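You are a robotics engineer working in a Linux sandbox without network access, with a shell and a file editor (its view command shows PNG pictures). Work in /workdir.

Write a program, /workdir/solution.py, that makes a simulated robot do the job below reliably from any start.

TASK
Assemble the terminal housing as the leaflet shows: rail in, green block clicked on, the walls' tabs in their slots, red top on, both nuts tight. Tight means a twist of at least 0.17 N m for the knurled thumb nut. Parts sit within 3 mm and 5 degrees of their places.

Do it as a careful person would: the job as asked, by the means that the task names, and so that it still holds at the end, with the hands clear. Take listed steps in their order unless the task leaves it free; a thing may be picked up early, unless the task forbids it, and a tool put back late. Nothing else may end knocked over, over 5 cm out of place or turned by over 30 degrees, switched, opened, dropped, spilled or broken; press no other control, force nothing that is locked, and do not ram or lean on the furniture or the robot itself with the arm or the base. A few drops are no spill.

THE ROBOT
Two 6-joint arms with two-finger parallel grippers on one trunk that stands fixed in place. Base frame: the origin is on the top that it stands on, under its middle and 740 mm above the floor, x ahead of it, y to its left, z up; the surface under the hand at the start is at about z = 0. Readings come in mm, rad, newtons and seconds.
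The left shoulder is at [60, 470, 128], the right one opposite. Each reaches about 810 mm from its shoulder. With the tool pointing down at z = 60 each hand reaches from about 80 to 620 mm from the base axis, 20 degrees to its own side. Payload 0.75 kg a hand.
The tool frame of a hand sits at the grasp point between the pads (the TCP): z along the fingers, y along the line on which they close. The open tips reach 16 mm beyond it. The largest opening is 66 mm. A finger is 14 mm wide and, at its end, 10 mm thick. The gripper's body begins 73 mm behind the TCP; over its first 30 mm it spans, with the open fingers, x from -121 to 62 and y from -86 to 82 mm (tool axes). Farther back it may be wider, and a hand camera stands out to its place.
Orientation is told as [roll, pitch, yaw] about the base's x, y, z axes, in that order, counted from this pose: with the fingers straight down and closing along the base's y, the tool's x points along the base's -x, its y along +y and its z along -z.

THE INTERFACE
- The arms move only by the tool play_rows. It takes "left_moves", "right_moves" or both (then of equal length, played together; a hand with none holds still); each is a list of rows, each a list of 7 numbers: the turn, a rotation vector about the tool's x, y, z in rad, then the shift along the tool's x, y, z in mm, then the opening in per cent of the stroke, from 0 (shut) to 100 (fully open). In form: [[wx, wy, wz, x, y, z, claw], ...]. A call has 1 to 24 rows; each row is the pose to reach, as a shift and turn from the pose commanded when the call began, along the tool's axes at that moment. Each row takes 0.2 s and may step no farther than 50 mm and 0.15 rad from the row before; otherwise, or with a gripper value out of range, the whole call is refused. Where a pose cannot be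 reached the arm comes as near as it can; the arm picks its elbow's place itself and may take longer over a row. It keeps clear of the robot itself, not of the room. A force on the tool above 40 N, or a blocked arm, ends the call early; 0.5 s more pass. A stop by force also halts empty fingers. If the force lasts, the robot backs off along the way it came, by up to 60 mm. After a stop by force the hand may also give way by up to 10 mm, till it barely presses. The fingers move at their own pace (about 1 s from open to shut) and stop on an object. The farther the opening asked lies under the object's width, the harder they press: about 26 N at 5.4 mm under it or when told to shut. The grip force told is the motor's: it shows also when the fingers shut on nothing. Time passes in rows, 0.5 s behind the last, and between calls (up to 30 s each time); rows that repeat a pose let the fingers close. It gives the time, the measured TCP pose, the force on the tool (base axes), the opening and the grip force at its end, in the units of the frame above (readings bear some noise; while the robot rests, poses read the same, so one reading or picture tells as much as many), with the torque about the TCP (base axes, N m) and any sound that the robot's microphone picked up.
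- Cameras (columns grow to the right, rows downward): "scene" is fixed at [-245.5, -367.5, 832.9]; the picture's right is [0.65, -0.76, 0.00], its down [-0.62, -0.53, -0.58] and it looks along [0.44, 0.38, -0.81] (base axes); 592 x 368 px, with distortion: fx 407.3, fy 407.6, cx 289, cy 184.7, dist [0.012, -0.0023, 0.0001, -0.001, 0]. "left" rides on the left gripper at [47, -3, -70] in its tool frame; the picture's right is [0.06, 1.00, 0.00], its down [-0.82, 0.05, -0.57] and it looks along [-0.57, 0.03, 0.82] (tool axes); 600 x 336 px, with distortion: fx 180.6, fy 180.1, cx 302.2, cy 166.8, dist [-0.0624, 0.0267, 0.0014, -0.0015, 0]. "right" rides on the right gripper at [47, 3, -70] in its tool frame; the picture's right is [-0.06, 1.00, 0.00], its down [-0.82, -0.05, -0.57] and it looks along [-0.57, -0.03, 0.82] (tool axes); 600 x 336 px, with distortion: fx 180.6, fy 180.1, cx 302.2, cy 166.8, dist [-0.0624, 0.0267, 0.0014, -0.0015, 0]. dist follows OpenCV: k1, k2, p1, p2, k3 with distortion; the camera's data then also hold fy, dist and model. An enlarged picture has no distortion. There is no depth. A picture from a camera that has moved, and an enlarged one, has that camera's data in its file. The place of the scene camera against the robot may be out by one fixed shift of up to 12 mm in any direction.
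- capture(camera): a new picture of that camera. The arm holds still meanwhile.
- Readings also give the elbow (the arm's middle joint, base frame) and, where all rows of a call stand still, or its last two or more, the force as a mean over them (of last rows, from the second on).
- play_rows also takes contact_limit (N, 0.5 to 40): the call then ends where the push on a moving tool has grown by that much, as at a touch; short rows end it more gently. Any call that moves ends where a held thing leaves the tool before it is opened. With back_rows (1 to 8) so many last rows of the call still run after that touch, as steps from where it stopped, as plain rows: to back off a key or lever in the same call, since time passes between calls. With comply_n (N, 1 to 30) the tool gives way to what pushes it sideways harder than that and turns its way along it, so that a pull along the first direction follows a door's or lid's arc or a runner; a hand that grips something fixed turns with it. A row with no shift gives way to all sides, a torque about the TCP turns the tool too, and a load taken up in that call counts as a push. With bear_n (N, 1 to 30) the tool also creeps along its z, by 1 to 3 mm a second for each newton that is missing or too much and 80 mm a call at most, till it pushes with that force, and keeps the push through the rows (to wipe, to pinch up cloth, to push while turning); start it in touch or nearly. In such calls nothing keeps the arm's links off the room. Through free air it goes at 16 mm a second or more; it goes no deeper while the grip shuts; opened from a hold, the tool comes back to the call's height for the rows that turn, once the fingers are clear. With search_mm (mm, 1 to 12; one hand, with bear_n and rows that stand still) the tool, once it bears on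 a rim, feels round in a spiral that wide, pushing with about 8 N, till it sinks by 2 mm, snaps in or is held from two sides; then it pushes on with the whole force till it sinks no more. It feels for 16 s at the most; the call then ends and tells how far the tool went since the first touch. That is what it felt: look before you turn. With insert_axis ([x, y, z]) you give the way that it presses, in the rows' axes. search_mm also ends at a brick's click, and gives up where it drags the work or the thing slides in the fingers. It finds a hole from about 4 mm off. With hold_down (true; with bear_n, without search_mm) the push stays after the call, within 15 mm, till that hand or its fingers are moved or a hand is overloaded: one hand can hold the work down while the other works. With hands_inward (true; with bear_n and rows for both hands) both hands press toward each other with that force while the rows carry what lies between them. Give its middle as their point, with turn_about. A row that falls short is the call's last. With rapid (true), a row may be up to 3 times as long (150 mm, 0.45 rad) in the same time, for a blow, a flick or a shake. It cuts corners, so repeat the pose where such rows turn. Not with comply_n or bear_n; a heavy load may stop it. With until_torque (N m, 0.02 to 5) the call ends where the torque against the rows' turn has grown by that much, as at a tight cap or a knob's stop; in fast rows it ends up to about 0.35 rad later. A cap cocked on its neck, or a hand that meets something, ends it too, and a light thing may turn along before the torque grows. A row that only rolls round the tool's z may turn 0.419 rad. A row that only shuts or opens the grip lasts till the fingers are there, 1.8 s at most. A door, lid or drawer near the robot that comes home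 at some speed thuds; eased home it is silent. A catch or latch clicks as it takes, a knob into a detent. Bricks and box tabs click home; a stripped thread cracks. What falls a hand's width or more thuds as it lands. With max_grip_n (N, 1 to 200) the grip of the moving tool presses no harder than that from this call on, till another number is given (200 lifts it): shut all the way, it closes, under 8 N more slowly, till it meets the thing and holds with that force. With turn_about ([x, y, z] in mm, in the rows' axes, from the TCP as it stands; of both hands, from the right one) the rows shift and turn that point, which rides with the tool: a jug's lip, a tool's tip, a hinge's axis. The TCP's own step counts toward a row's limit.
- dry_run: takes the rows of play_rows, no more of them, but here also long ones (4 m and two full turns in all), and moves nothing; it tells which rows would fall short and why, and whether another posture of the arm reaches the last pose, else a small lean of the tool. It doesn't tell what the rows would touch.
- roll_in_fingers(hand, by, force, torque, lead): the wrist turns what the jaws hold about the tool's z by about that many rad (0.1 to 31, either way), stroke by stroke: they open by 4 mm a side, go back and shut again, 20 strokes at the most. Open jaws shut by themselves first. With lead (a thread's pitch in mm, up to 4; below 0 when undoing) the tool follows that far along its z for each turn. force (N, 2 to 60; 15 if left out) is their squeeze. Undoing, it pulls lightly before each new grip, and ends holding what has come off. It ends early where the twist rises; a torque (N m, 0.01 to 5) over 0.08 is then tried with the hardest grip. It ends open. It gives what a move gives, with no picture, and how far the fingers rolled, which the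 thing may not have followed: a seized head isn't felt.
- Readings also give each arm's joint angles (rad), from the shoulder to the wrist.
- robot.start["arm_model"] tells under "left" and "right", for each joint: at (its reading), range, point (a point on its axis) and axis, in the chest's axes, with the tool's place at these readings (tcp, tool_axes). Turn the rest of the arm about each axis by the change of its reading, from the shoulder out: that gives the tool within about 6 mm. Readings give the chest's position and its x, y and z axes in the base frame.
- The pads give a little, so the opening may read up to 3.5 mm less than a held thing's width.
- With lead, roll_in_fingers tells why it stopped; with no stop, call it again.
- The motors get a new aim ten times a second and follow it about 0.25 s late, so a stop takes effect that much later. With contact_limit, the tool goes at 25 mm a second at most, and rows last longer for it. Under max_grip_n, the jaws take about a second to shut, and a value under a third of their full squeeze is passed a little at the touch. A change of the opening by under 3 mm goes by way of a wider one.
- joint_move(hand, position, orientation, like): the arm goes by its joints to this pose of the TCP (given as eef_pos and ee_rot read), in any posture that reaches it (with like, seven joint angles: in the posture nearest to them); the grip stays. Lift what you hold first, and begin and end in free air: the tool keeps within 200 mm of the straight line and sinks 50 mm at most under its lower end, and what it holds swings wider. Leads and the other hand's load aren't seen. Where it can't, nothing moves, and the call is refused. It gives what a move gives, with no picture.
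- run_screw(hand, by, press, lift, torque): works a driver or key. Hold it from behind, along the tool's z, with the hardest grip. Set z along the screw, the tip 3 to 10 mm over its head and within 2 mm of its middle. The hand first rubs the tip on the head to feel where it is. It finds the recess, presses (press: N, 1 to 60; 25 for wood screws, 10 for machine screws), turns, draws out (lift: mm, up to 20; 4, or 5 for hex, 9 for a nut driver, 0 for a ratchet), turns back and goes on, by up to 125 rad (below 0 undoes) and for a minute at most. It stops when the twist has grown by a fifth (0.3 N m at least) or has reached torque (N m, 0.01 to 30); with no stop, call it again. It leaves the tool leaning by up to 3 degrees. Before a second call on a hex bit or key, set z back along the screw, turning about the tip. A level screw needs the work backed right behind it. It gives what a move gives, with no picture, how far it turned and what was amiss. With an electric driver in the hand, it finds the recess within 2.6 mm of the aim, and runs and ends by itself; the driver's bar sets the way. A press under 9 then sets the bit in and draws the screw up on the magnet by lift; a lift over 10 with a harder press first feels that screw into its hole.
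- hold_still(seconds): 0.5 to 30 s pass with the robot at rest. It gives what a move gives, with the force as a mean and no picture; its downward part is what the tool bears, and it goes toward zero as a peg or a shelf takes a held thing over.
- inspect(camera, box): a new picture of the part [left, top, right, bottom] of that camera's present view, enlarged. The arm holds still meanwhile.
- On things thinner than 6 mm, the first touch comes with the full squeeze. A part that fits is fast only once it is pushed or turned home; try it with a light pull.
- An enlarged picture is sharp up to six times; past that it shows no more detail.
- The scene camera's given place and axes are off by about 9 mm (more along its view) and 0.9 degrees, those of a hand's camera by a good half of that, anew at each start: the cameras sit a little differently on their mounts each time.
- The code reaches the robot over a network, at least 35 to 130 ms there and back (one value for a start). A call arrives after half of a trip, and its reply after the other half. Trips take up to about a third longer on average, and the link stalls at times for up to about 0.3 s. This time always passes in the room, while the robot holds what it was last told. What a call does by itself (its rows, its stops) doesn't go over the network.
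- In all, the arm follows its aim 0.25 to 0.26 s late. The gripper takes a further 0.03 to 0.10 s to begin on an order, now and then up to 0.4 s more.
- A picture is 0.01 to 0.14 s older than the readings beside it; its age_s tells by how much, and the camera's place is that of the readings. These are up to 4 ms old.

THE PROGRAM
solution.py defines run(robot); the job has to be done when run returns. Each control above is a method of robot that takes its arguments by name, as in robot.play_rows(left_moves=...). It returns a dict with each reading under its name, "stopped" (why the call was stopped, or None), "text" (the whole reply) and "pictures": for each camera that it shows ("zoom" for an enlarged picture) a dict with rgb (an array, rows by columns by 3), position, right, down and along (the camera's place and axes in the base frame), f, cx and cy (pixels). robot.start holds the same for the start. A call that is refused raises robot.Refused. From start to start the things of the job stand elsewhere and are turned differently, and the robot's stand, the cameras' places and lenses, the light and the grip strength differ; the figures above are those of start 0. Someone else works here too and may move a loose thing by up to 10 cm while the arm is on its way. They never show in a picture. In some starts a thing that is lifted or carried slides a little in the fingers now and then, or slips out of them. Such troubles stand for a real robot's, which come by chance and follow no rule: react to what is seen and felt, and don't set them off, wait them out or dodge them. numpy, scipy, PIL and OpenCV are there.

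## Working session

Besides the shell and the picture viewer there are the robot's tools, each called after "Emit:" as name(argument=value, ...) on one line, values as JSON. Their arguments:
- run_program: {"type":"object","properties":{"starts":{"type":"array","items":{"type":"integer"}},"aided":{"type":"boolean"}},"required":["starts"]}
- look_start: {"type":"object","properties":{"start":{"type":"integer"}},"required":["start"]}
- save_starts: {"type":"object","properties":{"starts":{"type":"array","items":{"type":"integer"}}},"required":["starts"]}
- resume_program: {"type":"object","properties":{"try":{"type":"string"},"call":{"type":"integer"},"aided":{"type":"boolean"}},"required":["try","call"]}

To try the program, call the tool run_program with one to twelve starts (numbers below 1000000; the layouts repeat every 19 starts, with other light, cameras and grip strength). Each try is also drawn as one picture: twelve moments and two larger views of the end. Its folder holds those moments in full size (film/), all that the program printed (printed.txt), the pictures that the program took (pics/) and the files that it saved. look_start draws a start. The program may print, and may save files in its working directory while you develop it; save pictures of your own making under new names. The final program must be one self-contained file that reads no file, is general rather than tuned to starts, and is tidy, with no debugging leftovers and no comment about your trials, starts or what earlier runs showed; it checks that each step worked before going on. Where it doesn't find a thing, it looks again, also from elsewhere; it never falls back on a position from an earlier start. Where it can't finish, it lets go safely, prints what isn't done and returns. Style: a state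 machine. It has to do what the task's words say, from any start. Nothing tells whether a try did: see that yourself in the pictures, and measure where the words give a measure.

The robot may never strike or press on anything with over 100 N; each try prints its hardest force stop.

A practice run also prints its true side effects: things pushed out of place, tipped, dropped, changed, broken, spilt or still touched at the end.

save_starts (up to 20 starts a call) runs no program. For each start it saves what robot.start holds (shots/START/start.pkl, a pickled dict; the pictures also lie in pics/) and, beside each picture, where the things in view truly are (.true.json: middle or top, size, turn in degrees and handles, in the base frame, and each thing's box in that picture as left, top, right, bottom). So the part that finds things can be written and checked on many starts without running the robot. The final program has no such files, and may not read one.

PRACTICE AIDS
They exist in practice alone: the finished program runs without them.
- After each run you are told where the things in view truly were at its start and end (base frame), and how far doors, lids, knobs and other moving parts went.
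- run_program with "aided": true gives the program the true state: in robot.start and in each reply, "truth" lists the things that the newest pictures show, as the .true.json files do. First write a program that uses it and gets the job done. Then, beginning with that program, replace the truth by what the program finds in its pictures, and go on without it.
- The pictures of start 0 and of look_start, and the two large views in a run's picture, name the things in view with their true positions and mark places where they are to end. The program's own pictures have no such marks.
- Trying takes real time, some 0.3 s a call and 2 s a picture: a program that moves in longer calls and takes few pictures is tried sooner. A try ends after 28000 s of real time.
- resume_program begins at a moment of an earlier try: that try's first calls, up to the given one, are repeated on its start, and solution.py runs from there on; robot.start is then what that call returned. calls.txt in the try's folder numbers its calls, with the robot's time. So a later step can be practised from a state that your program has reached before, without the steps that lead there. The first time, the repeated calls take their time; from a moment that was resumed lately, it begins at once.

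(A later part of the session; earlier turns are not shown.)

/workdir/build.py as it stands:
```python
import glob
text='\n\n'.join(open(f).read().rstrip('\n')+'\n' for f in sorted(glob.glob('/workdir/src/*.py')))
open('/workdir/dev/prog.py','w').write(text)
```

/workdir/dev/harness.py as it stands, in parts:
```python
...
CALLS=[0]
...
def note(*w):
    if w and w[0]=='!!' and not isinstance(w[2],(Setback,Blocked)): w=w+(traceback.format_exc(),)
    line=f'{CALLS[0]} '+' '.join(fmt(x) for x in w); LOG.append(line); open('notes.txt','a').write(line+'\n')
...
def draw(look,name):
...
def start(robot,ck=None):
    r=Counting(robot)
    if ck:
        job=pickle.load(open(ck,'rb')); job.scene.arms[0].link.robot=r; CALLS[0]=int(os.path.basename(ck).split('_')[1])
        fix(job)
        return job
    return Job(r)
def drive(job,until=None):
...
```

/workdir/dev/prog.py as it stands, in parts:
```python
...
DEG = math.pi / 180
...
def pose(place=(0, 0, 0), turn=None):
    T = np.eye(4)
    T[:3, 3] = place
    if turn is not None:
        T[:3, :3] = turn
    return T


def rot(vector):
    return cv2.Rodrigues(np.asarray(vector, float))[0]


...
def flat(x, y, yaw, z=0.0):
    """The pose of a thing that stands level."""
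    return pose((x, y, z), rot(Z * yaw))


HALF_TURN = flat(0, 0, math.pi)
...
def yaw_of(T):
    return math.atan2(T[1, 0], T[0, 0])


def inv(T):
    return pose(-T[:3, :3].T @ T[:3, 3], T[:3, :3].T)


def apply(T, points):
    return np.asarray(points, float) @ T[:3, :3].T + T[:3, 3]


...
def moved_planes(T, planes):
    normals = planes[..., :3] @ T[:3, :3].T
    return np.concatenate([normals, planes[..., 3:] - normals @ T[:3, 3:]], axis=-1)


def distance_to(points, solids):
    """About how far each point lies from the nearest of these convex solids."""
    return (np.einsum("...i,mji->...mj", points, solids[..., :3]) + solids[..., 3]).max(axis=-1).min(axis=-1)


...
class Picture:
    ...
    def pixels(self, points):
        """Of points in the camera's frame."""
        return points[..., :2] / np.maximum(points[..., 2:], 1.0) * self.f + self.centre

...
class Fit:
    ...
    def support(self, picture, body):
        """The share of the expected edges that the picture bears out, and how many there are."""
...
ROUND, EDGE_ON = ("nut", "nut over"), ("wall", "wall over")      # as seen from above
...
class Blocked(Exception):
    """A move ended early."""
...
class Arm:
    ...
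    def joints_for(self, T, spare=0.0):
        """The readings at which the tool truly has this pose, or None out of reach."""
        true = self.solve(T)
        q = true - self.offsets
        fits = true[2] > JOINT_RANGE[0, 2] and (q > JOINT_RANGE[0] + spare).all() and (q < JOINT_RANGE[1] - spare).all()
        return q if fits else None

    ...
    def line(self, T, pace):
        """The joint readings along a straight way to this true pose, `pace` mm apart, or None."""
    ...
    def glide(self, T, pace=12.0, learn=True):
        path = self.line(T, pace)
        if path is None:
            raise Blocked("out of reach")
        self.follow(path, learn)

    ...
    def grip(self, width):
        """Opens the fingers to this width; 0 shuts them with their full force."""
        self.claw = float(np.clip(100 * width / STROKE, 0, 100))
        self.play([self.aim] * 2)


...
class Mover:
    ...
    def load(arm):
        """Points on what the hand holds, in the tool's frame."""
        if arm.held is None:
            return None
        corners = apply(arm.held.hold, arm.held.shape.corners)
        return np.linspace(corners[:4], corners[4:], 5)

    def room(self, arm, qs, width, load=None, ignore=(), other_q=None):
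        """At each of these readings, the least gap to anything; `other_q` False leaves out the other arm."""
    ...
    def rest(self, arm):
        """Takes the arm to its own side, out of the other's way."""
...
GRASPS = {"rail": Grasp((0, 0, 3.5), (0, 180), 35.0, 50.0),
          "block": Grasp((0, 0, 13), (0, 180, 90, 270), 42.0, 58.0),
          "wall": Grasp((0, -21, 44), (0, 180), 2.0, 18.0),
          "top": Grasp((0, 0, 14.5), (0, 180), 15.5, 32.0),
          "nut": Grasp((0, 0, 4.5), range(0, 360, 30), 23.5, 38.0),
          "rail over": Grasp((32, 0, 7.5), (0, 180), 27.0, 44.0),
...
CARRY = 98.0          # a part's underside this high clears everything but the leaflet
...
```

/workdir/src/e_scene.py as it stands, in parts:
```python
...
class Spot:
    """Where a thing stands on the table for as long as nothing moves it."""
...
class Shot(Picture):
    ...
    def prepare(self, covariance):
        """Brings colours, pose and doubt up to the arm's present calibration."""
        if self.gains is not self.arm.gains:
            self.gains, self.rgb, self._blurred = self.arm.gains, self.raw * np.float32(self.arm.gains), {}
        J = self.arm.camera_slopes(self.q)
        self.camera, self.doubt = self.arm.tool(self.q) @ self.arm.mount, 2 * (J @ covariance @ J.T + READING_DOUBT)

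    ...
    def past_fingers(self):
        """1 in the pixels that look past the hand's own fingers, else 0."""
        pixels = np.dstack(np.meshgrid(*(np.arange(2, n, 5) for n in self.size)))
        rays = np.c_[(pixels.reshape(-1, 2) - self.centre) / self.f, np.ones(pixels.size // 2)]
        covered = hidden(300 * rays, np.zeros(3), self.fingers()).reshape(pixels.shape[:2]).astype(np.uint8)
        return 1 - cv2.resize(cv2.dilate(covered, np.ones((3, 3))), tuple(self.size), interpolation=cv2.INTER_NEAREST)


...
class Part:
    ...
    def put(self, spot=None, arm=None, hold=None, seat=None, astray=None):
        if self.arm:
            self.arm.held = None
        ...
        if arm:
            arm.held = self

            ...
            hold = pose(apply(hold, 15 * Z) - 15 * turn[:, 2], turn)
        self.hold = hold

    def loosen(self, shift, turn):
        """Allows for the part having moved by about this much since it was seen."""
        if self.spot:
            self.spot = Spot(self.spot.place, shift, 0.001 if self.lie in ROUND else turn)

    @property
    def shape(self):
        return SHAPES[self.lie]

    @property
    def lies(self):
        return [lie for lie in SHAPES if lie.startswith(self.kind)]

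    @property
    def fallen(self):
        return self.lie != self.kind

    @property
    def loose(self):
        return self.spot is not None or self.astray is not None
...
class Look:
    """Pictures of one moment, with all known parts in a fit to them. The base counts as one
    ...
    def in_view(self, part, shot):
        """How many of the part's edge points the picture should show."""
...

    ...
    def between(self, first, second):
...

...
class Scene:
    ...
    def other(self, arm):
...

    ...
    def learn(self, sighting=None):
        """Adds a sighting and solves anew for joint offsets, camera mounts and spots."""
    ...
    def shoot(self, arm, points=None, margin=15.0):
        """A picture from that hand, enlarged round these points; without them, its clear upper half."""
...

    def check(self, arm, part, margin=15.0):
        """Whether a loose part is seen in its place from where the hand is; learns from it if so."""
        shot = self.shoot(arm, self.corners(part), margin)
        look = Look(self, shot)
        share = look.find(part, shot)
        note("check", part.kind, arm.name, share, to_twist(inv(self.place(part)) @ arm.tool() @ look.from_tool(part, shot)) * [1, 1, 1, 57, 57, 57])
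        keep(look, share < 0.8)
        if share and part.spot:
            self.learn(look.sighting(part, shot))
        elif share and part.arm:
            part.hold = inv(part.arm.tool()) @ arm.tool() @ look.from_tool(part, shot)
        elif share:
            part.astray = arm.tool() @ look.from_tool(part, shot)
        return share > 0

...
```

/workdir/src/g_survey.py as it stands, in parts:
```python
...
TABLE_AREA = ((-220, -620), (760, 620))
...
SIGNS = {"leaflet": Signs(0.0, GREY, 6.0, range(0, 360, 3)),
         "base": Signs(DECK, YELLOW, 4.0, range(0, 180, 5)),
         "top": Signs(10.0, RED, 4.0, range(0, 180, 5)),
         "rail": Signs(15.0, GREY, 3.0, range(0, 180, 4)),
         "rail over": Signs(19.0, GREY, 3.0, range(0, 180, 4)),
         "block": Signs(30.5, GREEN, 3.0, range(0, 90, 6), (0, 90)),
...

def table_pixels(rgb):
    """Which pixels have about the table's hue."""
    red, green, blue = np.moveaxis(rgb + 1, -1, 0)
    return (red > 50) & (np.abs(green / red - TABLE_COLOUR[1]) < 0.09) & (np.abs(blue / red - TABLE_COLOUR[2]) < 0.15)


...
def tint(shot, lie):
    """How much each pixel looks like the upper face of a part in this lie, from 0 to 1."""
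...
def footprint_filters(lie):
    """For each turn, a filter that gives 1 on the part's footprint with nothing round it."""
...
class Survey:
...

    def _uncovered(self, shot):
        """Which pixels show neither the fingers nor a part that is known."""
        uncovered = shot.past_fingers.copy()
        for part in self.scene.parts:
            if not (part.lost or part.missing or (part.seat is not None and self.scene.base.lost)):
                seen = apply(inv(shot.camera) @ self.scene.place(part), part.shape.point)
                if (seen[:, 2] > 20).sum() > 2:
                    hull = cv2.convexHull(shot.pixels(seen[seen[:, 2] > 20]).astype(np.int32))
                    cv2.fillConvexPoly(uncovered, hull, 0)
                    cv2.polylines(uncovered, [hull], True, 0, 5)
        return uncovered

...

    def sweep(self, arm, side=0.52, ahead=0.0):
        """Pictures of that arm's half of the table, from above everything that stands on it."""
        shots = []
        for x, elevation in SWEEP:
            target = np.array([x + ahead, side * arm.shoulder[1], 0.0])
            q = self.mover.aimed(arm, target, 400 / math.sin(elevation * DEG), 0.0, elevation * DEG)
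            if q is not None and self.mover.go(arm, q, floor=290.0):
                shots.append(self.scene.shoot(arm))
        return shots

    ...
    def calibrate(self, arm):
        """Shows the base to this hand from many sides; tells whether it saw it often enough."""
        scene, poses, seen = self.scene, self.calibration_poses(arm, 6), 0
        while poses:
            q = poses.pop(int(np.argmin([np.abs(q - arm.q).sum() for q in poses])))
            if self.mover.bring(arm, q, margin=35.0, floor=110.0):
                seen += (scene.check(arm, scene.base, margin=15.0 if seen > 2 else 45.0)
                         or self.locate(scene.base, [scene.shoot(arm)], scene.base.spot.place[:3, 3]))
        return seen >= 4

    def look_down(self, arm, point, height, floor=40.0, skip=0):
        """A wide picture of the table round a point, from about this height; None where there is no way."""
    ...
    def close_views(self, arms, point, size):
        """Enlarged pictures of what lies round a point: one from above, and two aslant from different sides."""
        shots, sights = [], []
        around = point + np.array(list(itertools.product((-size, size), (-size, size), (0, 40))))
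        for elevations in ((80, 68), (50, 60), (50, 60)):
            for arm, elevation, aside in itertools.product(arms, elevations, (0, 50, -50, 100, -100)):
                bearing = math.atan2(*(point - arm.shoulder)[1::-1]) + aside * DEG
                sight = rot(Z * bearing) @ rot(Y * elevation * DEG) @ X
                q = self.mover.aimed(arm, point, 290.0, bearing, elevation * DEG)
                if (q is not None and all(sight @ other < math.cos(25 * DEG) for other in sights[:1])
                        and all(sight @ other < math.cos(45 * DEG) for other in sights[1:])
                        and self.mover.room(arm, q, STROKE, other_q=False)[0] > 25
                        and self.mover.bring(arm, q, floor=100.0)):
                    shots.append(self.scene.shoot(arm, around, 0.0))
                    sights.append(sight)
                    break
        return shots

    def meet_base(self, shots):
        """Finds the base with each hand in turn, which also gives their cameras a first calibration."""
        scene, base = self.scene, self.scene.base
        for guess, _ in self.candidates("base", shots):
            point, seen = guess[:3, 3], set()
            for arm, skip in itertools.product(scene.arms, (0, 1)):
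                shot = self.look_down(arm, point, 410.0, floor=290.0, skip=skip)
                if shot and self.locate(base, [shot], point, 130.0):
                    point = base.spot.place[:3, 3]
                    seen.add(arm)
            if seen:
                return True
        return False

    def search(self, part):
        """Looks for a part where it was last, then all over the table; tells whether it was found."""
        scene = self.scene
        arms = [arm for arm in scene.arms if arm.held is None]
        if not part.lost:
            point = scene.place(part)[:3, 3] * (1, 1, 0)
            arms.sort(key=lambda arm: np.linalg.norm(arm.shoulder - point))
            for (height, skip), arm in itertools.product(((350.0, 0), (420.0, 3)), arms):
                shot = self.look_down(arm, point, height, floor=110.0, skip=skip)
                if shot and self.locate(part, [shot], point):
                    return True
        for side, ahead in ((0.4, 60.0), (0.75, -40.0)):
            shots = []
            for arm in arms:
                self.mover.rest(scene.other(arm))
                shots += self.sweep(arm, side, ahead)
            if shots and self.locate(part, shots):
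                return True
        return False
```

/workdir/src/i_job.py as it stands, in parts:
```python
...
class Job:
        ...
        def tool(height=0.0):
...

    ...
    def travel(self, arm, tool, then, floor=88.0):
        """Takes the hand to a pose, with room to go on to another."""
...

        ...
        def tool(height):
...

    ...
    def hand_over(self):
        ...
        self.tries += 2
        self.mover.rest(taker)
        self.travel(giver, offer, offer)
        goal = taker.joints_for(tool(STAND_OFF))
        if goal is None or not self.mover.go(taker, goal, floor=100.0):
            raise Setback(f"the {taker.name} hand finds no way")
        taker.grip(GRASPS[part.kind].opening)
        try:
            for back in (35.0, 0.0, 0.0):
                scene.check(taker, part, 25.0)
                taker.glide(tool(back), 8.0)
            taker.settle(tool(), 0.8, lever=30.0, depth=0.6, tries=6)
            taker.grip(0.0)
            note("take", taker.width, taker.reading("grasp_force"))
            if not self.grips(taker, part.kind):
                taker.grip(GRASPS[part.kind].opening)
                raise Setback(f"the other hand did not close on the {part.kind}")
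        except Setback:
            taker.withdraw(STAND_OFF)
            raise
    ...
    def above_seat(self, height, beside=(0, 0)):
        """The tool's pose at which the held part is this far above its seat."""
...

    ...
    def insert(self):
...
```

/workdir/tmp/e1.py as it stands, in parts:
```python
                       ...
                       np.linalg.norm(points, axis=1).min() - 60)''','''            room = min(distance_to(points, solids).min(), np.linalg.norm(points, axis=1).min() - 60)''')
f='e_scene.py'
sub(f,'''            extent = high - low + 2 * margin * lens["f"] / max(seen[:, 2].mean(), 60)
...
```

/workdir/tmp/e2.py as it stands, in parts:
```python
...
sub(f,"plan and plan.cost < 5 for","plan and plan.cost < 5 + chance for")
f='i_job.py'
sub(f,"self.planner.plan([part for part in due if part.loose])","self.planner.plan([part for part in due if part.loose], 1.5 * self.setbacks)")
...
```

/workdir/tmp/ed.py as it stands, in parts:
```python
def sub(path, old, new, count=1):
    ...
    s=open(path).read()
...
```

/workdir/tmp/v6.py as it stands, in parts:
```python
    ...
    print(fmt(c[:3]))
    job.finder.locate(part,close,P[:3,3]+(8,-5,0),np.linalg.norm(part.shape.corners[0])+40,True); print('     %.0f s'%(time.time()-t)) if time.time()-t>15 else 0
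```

```bash
cd /workdir && python3 - <<'E'
import sys; sys.path.insert(0,'tmp')
from ed import *
between('g_survey.py','    def _uncovered(','    def sweep(','''    def _uncovered(self, shot, known):
        """Which pixels show neither the fingers nor one of the known parts."""
        uncovered = shot.past_fingers.copy()
        for part in known:
            seen = apply(inv(shot.camera) @ self.scene.place(part), part.shape.point)
            if (seen[:, 2] > 20).sum() > 2:
                hull = cv2.convexHull(shot.pixels(seen[seen[:, 2] > 20]).astype(np.int32))
                cv2.fillConvexPoly(uncovered, hull, 0)
                cv2.polylines(uncovered, [hull], True, 0, 5)
        return uncovered

    def _plan(self, lie, shots, area, support):
        """A view from above, as the mean tint of these pictures at the height of the lie's upper face."""
        signs, parts = SIGNS[lie], self.scene.parts
        x, y = np.meshgrid(*(np.arange(low, high, signs.cell) for low, high in zip(*area)))
        points = np.dstack([x, y, np.full(x.shape, support + signs.height)])
        total, weight = np.zeros(x.shape), np.zeros(x.shape)
        showing = {lie} | {part.kind for part in parts if lie == "base" and part.seat is not None}
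        known = [part for part in parts if not (part.lost or part.missing or (part.seat is not None and lie == "base"))
                 and (not support or part.kind in ("leaflet", "nut"))]
        for shot in shots:
            shot.prepare(self.scene.covariance[shot.arm])
            seen = apply(inv(shot.camera), points).astype(np.float32)
            blur = max(0.3 * signs.cell * shot.f / max(shot.camera[2, 3] - support - signs.height, 50), 0.3)
            tints = np.max([tint(shot, shown) for shown in showing], axis=0)
            layers = np.dstack([cv2.GaussianBlur(tints, (0, 0), blur), self._uncovered(shot, known)])
            plan = cv2.remap(layers.astype(np.float32), shot.pixels(seen).astype(np.float32), None, cv2.INTER_LINEAR)
            steep = plan[..., 1] * (seen[..., 2] > 20) * (shot.camera[2, 3] ** 2 / (seen ** 2).sum(axis=2)) ** 3
            total, weight = total + plan[..., 0] * steep, weight + steep
        unseen = 0.4 if lie == "leaflet" else 0.0
        return ((total + 1e-5 * unseen) / (weight + 1e-5)).astype(np.float32)

    def candidates(self, lie, shots, area=TABLE_AREA, count=7, support=0.0):
        """The likeliest places of a part in this lie, on a support of this height, best first, with their scores."""
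        plan, signs = self._plan(lie, shots, area, support), SIGNS[lie]
        best, best_yaw = np.full(plan.shape, -1, np.float32), np.zeros(plan.shape)
        for yaw, kernel in zip(signs.yaws, footprint_filters(lie)):
            score = cv2.filter2D(plan, -1, kernel, borderType=cv2.BORDER_REPLICATE)
            best_yaw[score > best], best = yaw * DEG, np.maximum(best, score)
        found = []
        while len(found) < count and best.max() > 0.22:
            row, column = np.unravel_index(best.argmax(), best.shape)
            place = flat(*(area[0] + signs.cell * np.array([column, row])), best_yaw[row, column], support)
            found.append((place, best.max()))
            cv2.circle(best, (int(column), int(row)), 10, -1, -1)
        return found

    def _confirm(self, part, guess, shots):
        """Fits the part's edges near a guess on the table, in each picture by itself."""
        turn = 0.001 if part.lie in ROUND else max(0.05, 3 / part.size)
        part.put(spot=Spot(guess, 2 * SIGNS[part.lie].cell, turn))
        counts = [Look(self.scene, shot).in_view(part, shot) for shot in shots]
        shares, places, sightings = [], [], []
        for index in np.argsort(counts)[::-1][:3]:
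            if counts[index] > 0.4 * max(counts):
                look = Look(self.scene, shots[index])
                shares.append(look.find(part, shots[index], least=0.7) or 0.5)
                if shares[-1] > 0.5:
                    places.append(look.place(part))
                    sightings.append(look.sighting(part, shots[index]))
        if not places:
            return NO_FIND
        discord = np.linalg.norm(np.ptp(places, axis=0)[:2, 3])
        return Find((max(shares) + np.mean(shares)) / 2 - 0.012 * min(discord, 10), part.lie, places[0], sightings)

    def _confirm_astray(self, part, guess, shots):
        """Fits the part's edges near a guess in any pose, in all pictures at once."""
        part.put(astray=guess)
        look = Look(self.scene, *shots, slack=4.0)
        shares = [look.find(part, shot, least=0.55) for shot in shots]
        place = look.place(part)
        others = [moved_planes(self.scene.place(other), other.shape.solids) for other in self.scene.parts
                  if not (other.lost or other is part)]
        points = apply(place, part.shape.point)
        clash = np.mean((distance_to(points, np.concatenate(others)) < 0.5) | (points[:, 2] < -2.5))
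        shares = [share and look.fit.support(shot, look.bodies[part])[0] for share, shot in zip(shares, shots)]
        merit = np.mean(np.maximum(shares, 0.4)) - max(0.0, clash - 0.1) - 0.04
        return Find(merit, part.lie, place, []) if merit > 0.68 else NO_FIND

    def best_find(self, part, shots, area, lies, count=7, supports=(0.0,)):
        """The best fit of a part within an area, in one of these lies and on one of these supports."""
        lie, spot, astray = part.lie, part.spot, part.astray
        found = [NO_FIND]
        for part.lie, support in itertools.product(lies, supports):
            part.put()
            for guess, _ in self.candidates(part.lie, shots, area, count, support):
                if part is self.scene.base and spot and guess[:2, 0] @ spot.place[:2, 0] < 0:
                    guess = guess @ HALF_TURN
                confirm = self._confirm_astray if support else self._confirm
                fits = [confirm(part, guess @ flat(0, 0, turn * DEG), shots) for turn in SIGNS[part.lie].alike]
                found += fits
                if any(fit.merit > 0.8 for fit in fits):
                    break
        note("locate", part.kind, supports, [(f.lie, f.merit, f.place[:3, 3], yaw_of(f.place) / DEG, math.acos(f.place[2, 2] * .99999) / DEG) for f in sorted(found, key=lambda o: -o[0])[:3] if f.merit])
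        part.lie = lie
        part.put(spot=spot, astray=astray)
        return max(found, key=lambda find: find.merit)

    def adopt(self, part, find):
        """Takes a find for the part's place; tells whether there was one."""
        if not find.merit:
            return False
        part.lie, part.missing = find.lie, False
        if find.sightings:
            part.put(spot=Spot(find.place, 30.0, 0.01 if part.lie in ROUND else 0.3))
        else:
            part.put(astray=find.place)
        for sighting in find.sightings:
            sighting.spot = part.spot
            self.scene.learn(sighting)
        return True

    def locate(self, part, shots, area=TABLE_AREA):
        """Looks for a part that stands upright on the table; tells whether it was found."""
        return self.adopt(part, self.best_find(part, shots, area, [part.kind]))

''')
sub('g_survey.py','''

def table_pixels''','''# A fit of a part; it has sightings if the part lies flat on the table.
Find = collections.namedtuple("Find", "merit lie place sightings")
NO_FIND = Find(0.0, None, None, [])


def around(point, radius):
    return point[:2] - radius, point[:2] + radius


def table_pixels''')
sub('g_survey.py','''scene.base.spot.place[:3, 3]))
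        return seen''','''around(scene.base.spot.place[:3, 3], 170)))
        return seen''')
sub('g_survey.py','self.locate(base, [shot], point, 130.0)','self.locate(base, [shot], around(point, 130))')
sub('g_survey.py','''        around = point + np''','''        box = point + np''')
sub('g_survey.py','shoot(arm, around, 0.0)','shoot(arm, box, 0.0)')
between('g_survey.py','    def search(self, part):',None,'''    def overviews(self, arms, point):
        """Wide pictures with the area that they tell of: round a point if there is one, then of the whole table."""
        for (height, skip), arm in itertools.product(((350.0, 0), (420.0, 3)), arms if point is not None else ()):
            shot = self.look_down(arm, point, height, floor=110.0, skip=skip)
            if shot:
                yield [shot], around(point, 170)
        for side, ahead in ((0.4, 60.0), (0.75, -40.0)):
            shots = []
            for arm in arms:
                self.mover.rest(self.scene.other(arm))
                shots += self.sweep(arm, side, ahead)
            yield shots, TABLE_AREA

    def hints(self, part, shots, area):
        """Points where wide pictures suggest that a part lies, the likeliest first."""
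        find = self.best_find(part, shots, area, part.lies, 5)
        blobs = [blob for lie in part.lies for blob in self.candidates(lie, shots, area, 2)]
        places = [find.place] * bool(find.merit) + [place for place, _ in sorted(blobs, key=lambda blob: -blob[1])[:2]]
        return [place[:3, 3] * (1, 1, 0) for place in places]

    def identify(self, part, arms, point, reach):
        """Finds from close by how a part lies within this reach of a point; tells whether it is there."""
        shots = self.close_views(sorted(arms, key=lambda arm: np.linalg.norm(arm.shoulder - point)), point,
                                 part.size + reach)
        if len(shots) < 2:
            return False
        area = around(point, part.size + reach + 15)
        finds = [self.best_find(part, shots, area, part.lies, 2)]
        if finds[0].merit < 0.9:
            finds.append(self.best_find(part, shots, area, part.lies, 2, (10.0, 26.0, 48.0, 72.0)))
        keep((self, part, shots, point, reach), None)
        return self.adopt(part, max(finds, key=lambda find: find.merit))

    def search(self, part):
        """Looks for a part where it was last, then all over the table; tells whether it was found."""
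        arms, last, tried = [arm for arm in self.scene.arms if arm.held is None], None, []
        if not part.lost:
            last = self.scene.place(part)[:3, 3] * (1, 1, 0)
            arms.sort(key=lambda arm: np.linalg.norm(arm.shoulder - last))
        for shots, area in self.overviews(arms, last):
            if part is self.scene.base:
                if self.locate(part, shots, area):
                    return True
                continue
            looks = [(point, 25.0) for point in self.hints(part, shots, area)] + [(last, 80.0)] * (last is not None)
            for point, reach in looks:
                if all(reach > before or np.linalg.norm(point - other) > 25 for other, before in tried):
                    tried.append((point, reach))
                    if self.identify(part, arms, point, reach):
                        return True
        return False
''')
sub('e_scene.py','''    @property
    def lies(self):''','''    @property
    def size(self):
        """How far the part reaches from its middle, however it lies."""
        return np.linalg.norm(np.ptp(self.shape.corners, axis=0)) / 2

    @property
    def lies(self):''')
sub('e_scene.py','''    def check(self, arm, part, margin=15.0):
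        """Whether a loose part is seen in its place from where the hand is; learns from it if so."""''','''    def check(self, arm, part, margin=15.0):
        """Whether a part that is loose or in the other hand is seen in its place; learns from it if so."""''')
sub('e_scene.py','''        share = look.find(part, shot)
        note("check"''','''        share = look.find(part, shot, 0.85 if part.arm else 0.65)
        note("check"''')
sub('i_job.py','''            for back in (35.0, 0.0, 0.0):
                scene.check(taker, part, 25.0)
                taker.glide(tool(back), 8.0)
''','''            for back in (35.0, 0.0):
                scene.check(taker, part, 25.0)
                taker.glide(tool(back), 8.0)
''')
E
python3 build.py
cat >> dev/harness.py <<'E'
def keep(look,wanted):
    if wanted is None: pickle.dump(look,open(f'ident_{CALLS[0]:03d}.pkl','wb'))
    elif wanted: draw(look,f'look_{CALLS[0]:03d}.jpg')
prog.keep=keep
E
cat > dev/sab.py <<'E'
"""practice only: lets held parts fall on purpose, to test the recovery"""
from harness import *
def drop(job,arm,rng,tilt):
    part=arm.held; T=arm.tool()
    for _ in range(20):
        a=rng.uniform(0,2*math.pi); R=rot(np.array([math.cos(a),math.sin(a),0])*tilt*rng.uniform(.4,1))
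        G=pose(T[:3,3]+(0,0,10),R@T[:3,:3]); q=arm.joints_for(G,.05)
        if q is not None and arm.line(G,12) and job.mover.room(arm,q,arm.width,job.mover.load(arm))[0]>6 and apply(G@part.hold,part.shape.corners)[:,2].min()>25:
            arm.glide(G); break
    note('DROP',part.lie,job.scene.place(part)[:3,3],math.acos(job.scene.place(part)[2,2]*.9999)/DEG)
    arm.grip(GRASPS[part.lie].opening+6); arm.grip(0.)
    raise Blocked('the held thing left the tool')
def sabotage(job,seed,where,tilt,kinds):
    rng=np.random.default_rng(seed); left=list(kinds)
    def hook(name):
        f=getattr(job.__class__,name)
        def g(s):
            part=s.plan.part
            if part.kind in left and not part.fallen:
                left.remove(part.kind)
                if where=='base':
                    T=s.above_seat(CARRY-s.plan.seat[2,3],rng.uniform(-45,45,2))
                    if part.arm.joints_for(T) is not None: s.travel(part.arm,T,T)
                drop(s,part.arm,rng,tilt)
            return f(s)
        setattr(job.__class__,name,g)
    hook('bring')
def make(where,tilt,kinds):
    def run(robot):
        job=start(robot); sabotage(job,int(abs(robot.start['left_eef_pos'][0])*10),where,tilt,kinds); drive(job)
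    return run
E
echo "import sys; sys.path.insert(0,'/workdir/dev')
from sab import *
run=make('table',1.0,['rail','block','wall','top','nut','nut'])" > solution.py; python3 tmp/lint.py; sed -i 's/job.finder.locate(part,close,P\[:3,3\]+(8,-5,0),np.linalg.norm(part.shape.corners\[0\])+40,True)/job.finder.best_find(part,close,around(P[:3,3]+(8,-5,0),part.size+40),part.lies,2); job.finder.best_find(part,close,around(P[:3,3]+(8,-5,0),part.size+40),part.lies,2,(10.,26.,48.,72.))/' tmp/v6.py; python3 tmp/v6.py 025 'rail_over|576|811|436' | cut -c1-220
```

```text
undefined []
unused defs ['align', 'choose', 'fetch', 'finish', 'hand_over', 'insert', 'recover', 'release', 'run', 'screw', 'survey', 'thread', 'tighten', 'verify']
unused names ['words']
long [1016, 1133, 1889, 1973, 2146]
lie_123_rail_over.pkl [169.6 -87.4] 135 [[0.79 rail 5.10] [0.69 rail over 5.10] [0.51 rail 38.29]]
     [0.00] [[rail over 0.98 [171.3 -90.0 -0.0] 135.71 0.26]]
     [10.00 26.00 48.00 72.00] [[rail over 0.94 [172.0 -90.7 -0.6] 135.74 1.03] [rail over 0.94 [172.0 -90.7 -0.6] 135.73 0.96] [rail over 0.94 [171.9 -90.7 -0.6] 135.78 1.01]]
     19 s
lie_436_block_on_end.pkl [110.3  87.3] 135 [[0.93 block on end 2.24] [0.90 block on side 2.24] [0.54 block 6.40]]
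     [0.00] [[block on end 0.98 [110.0 86.7 0.0] 135.82 0.26] [block on end 0.70 [110.2 86.8 0.0] -41.62 0.26]]
     [10.00 26.00 48.00 72.00] [[block on end 0.95 [109.5 87.0 -0.3] 135.37 0.42] [block on end 0.95 [109.5 86.9 -0.4] 135.38 0.41] [block on end 0.95 [109.5 86.9 -0.5] 135.38 0.41]]
     38 s
lie_576_wall.pkl [229. 180.] 180 [[0.84 wall over 2.50] [0.72 wall 2.50] [0.54 wall 40.00]]
     [0.00] [[wall 0.99 [228.5 179.2 -0.0] 179.71 0.26] [wall over 0.80 [234.8 172.9 0.0] 179.74 0.26] [wall over 0.77 [235.1 228.8 0.0] -0.19 0.26]]
     [10.00 26.00 48.00 72.00] [[wall 0.95 [228.6 179.5 -0.1] 179.76 0.27] [wall over 0.81 [228.5 174.8 9.7] 179.79 5.19] [wall over 0.81 [228.5 174.8 9.6] 179.79 5.19]]
     30 s
lie_811_nut_over.pkl [ 321.2 -117.2] 0 [[0.75 nut on rim 0.00] [0.73 nut 0.00] [0.72 nut over 3.54]]
     [0.00] [[nut over 0.98 [320.9 -115.5 0.0] 0.00 0.26] [nut 0.86 [323.8 -116.9 -0.0] 0.00 0.26] [nut on rim 0.65 [322.6 -117.1 -0.0] -18.38 0.26]]
     [10.00 26.00 48.00 72.00] [[nut over 0.96 [320.4 -115.8 1.5] 0.00 0.96] [nut over 0.96 [320.4 -115.9 1.9] 0.00 0.86] [nut over 0.96 [320.4 -115.9 1.7] 0.00 0.92]]
     30 s
```

Emit:
run_program(starts=[1,2,3,4], aided=true)

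```text
start 1: the program ran to its end; ended at 1688 s after 821 calls; force stops 0; side effects: none; picture: runs/026_start1/film.png
truly, at the start (base frame, mm): slotted housing base middle [203.0, 6.0, 40.0], turned -70.0 degrees; top hat rail middle [333.0, -182.0, 10.0], turned -118.0 degrees; bent housing wall middle [233.0, 267.0, 32.0], turned -121.0 degrees; bent housing wall middle [429.0, 321.0, 32.0], turned 30.0 degrees; housing top middle [150.0, -238.0, 15.0], turned 28.0 degrees; terminal block middle [389.0, 107.0, 16.0], turned -94.0 degrees; knurled thumb nut middle [426.0, -214.0, 8.0], turned -136.0 degrees; knurled thumb nut middle [326.0, 89.0, 8.0], turned -66.0 degrees; housing leaflet middle [571.0, 27.0, 133.0], turned -94.0 degrees
truly, at the end (base frame, mm): slotted housing base middle [203.0, 5.0, 40.0], turned -71.0 degrees; top hat rail middle [203.0, 5.0, 26.0], turned -71.0 degrees; bent housing wall middle [182.0, -3.0, 40.0], turned -71.0 degrees; bent housing wall middle [224.0, 12.0, 40.0], turned 109.0 degrees; housing top middle [204.0, 4.0, 78.0], turned -71.0 degrees; terminal block middle [203.0, 5.0, 42.0], turned -71.0 degrees; knurled thumb nut middle [221.0, -47.0, 80.0], turned -103.0 degrees; knurled thumb nut middle [185.0, 57.0, 80.0], turned -103.0 degrees
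BRING: the held thing left the tool
The rail slipped from the right hand.
FETCH: stopped in row 9 (left hand): the held thing left the tool; the commanded pose is now the measured one
The block slipped from the left hand.
FETCH: the block is not where it was
BRING: the held thing left the tool
The block slipped from the left hand.
BRING: the held thing left the tool
The wall slipped from the left hand.
BRING: the held thing left the tool
The top slipped from the right hand.
FETCH: stopped in row 9 (right hand): the held thing left the tool; the commanded pose is now the measured one
The top slipped from the right hand.
BRING: the held thing left the tool
The nut slipped from the left hand.
FETCH: stopped in row 11 (left hand): the held thing left the tool; the commanded pose is now the measured one
The nut slipped from the left hand.
BRING: the held thing left the tool
The nut slipped from the left hand.
A nut is turned with 0.31 N m.
A nut is turned with 0.25 N m.
The housing is assembled and both nuts are tight.

start 2: the program ran to its end; ended at 2527 s after 1072 calls; force stops 4, the hardest at 62 N; side effects: none; picture: runs/026_start2/film.png
truly, at the start (base frame, mm): slotted housing base middle [305.0, 71.0, 40.0], turned -95.0 degrees; top hat rail middle [502.0, -141.0, 10.0], turned -173.0 degrees; bent housing wall middle [154.0, 265.0, 32.0], turned 144.0 degrees; bent housing wall middle [391.0, 398.0, 32.0], turned 115.0 degrees; housing top middle [188.0, -236.0, 15.0], turned 5.0 degrees; terminal block middle [372.0, 247.0, 16.0], turned -76.0 degrees; knurled thumb nut middle [101.0, 14.0, 8.0], turned -18.0 degrees; knurled thumb nut middle [201.0, 12.0, 8.0], turned 110.0 degrees; housing leaflet middle [598.0, 128.0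, 133.0], turned -98.0 degrees
truly, at the end (base frame, mm): slotted housing base middle [306.0, 70.0, 40.0], turned -96.0 degrees; top hat rail middle [306.0, 71.0, 26.0], turned -96.0 degrees; bent housing wall middle [282.0, 72.0, 40.0], turned -96.0 degrees; bent housing wall middle [329.0, 67.0, 40.0], turned 84.0 degrees; housing top middle [305.0, 69.0, 78.0], turned -96.0 degrees; terminal block middle [306.0, 71.0, 42.0], turned -96.0 degrees; knurled thumb nut middle [63.0, 36.0, 10.0], turned -145.0 degrees; knurled thumb nut middle [140.0, -353.0, 10.0], turned 172.0 degrees; housing leaflet middle [598.0, 128.0, 133.0], turned -98.0 degrees
BRING: the held thing left the tool
The rail slipped from the right hand.
BRING: the held thing left the tool
The block slipped from the left hand.
BRING: the held thing left the tool
The wall slipped from the left hand.
FETCH: the fingers did not close on the wall
FETCH: the fingers did not close on the wall
FETCH: the fingers did not close on the wall
FETCH: the fingers did not close on the wall
FETCH: the fingers did not close on the wall
FETCH: the fingers did not close on the wall
FETCH: the fingers did not close on the wall
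FETCH: the fingers did not close on the wall
FETCH: the fingers did not close on the wall
FETCH: the fingers did not close on the wall
FETCH: the fingers did not close on the wall
FETCH: the wall is not where it was
FETCH: stopped in row 8 (left hand): the force on the tool passed its limit at 44 N (the readings are from after the stop); the commanded pose is now the measured one
RECOVER: stopped in row 3 (left hand): the force on the tool passed its limit at 62 N (the readings are from after the stop); the commanded pose is now the measured one
RECOVER: stopped in row 3 (left hand): the force on the tool passed its limit at 47 N (the readings are from after the stop); the commanded pose is now the measured one
RECOVER: stopped in row 3 (left hand): the force on the tool passed its limit at 47 N (the readings are from after the stop); the commanded pose is now the measured one
FETCH: the wall is not where it was
FETCH: the wall is not where it was
BRING: the held thing left the tool
The top slipped from the right hand.
BRING: the held thing left the tool
The nut slipped from the left hand.
BRING: the held thing left the tool
The nut slipped from the left hand.
CHOOSE: no nut within reach
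CHOOSE: no nut within reach
CHOOSE: no nut within reach
Not done: nut, nut

start 3: the program ran to its end; ended at 2193 s after 866 calls; force stops 0; side effects: none; picture: runs/026_start3/film.png
truly, at the start (base frame, mm): slotted housing base middle [179.0, -10.0, 40.0], turned -106.0 degrees; top hat rail middle [432.0, -305.0, 10.0], turned -54.0 degrees; bent housing wall middle [318.0, 97.0, 32.0], turned 105.0 degrees; bent housing wall middle [313.0, 301.0, 32.0], turned -64.0 degrees; housing top middle [182.0, -282.0, 15.0], turned -32.0 degrees; terminal block middle [124.0, 271.0, 16.0], turned -77.0 degrees; knurled thumb nut middle [291.0, -112.0, 8.0], turned 87.0 degrees; knurled thumb nut middle [83.0, 146.0, 8.0], turned -50.0 degrees; housing leaflet middle [545.0, -4.0, 133.0], turned -91.0 degrees
truly, at the end (base frame, mm): slotted housing base middle [179.0, -10.0, 40.0], turned -106.0 degrees; top hat rail middle [179.0, -10.0, 26.0], turned -106.0 degrees; bent housing wall middle [157.0, -4.0, 40.0], turned -106.0 degrees; bent housing wall middle [201.0, -17.0, 40.0], turned 74.0 degrees; housing top middle [178.0, -10.0, 78.0], turned 74.0 degrees; terminal block middle [179.0, -10.0, 42.0], turned 74.0 degrees; knurled thumb nut middle [194.0, 43.0, 80.0], turned 99.0 degrees; knurled thumb nut middle [439.0, -113.0, 11.0], turned 66.0 degrees
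BRING: the held thing left the tool
The rail slipped from the right hand.
FETCH: the rail is not where it was
BRING: the held thing left the tool
The block slipped from the left hand.
BRING: the held thing left the tool
The wall slipped from the left hand.
ALIGN: the wall does not go into its seat
BRING: the held thing left the tool
The top slipped from the right hand.
BRING: the held thing left the tool
The nut slipped from the left hand.
BRING: the held thing left the tool
The nut slipped from the right hand.
A nut is turned with 0.29 N m.
FETCH: the nut is not where it was
CHOOSE: no nut within reach
CHOOSE: no nut within reach
CHOOSE: no nut within reach
Not done: nut

start 4: the program ran to its end; ended at 1833 s after 760 calls; force stops 0; side effects: th nut on the floor; picture: runs/026_start4/film.png
truly, at the start (base frame, mm): slotted housing base middle [249.0, -13.0, 40.0], turned -74.0 degrees; top hat rail middle [288.0, -228.0, 10.0], turned -75.0 degrees; bent housing wall middle [226.0, 210.0, 32.0], turned -105.0 degrees; bent housing wall middle [397.0, 232.0, 32.0], turned -21.0 degrees; housing top middle [108.0, -309.0, 15.0], turned -126.0 degrees; terminal block middle [97.0, 170.0, 16.0], turned -158.0 degrees; knurled thumb nut middle [307.0, 139.0, 8.0], turned 62.0 degrees; knurled thumb nut middle [60.0, -94.0, 8.0], turned 123.0 degrees; housing leaflet middle [568.0, -130.0, 133.0], turned -87.0 degrees
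truly, at the end (base frame, mm): slotted housing base middle [249.0, -18.0, 40.0], turned -73.0 degrees; top hat rail middle [249.0, -19.0, 26.0], turned -74.0 degrees; bent housing wall middle [227.0, -24.0, 40.0], turned -74.0 degrees; bent housing wall middle [271.0, -12.0, 40.0], turned 107.0 degrees; housing top middle [248.0, -18.0, 78.0], turned -73.0 degrees; knurled thumb nut middle [-254.0, 217.0, -729.0], turned 162.0 degrees; knurled thumb nut middle [233.0, 54.0, 83.0], turned 8.0 degrees; housing leaflet middle [568.0, -130.0, 133.0], turned -87.0 degrees
BRING: the held thing left the tool
The rail slipped from the right hand.
BRING: the held thing left the tool
The block slipped from the left hand.
BRING: the held thing left the tool
The wall slipped from the left hand.
BRING: the held thing left the tool
The top slipped from the right hand.
BRING: the held thing left the tool
The nut slipped from the left hand.
BRING: the held thing left the tool
The nut slipped from the left hand.
THREAD: the nut is askew in the fingers
BRING: the nut is askew in the fingers
SCREW: the fingers did not close on the nut
VERIFY: the nut is not in its seat
CHOOSE: no nut within reach
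CHOOSE: no nut within reach
Not done: nut, nut
```

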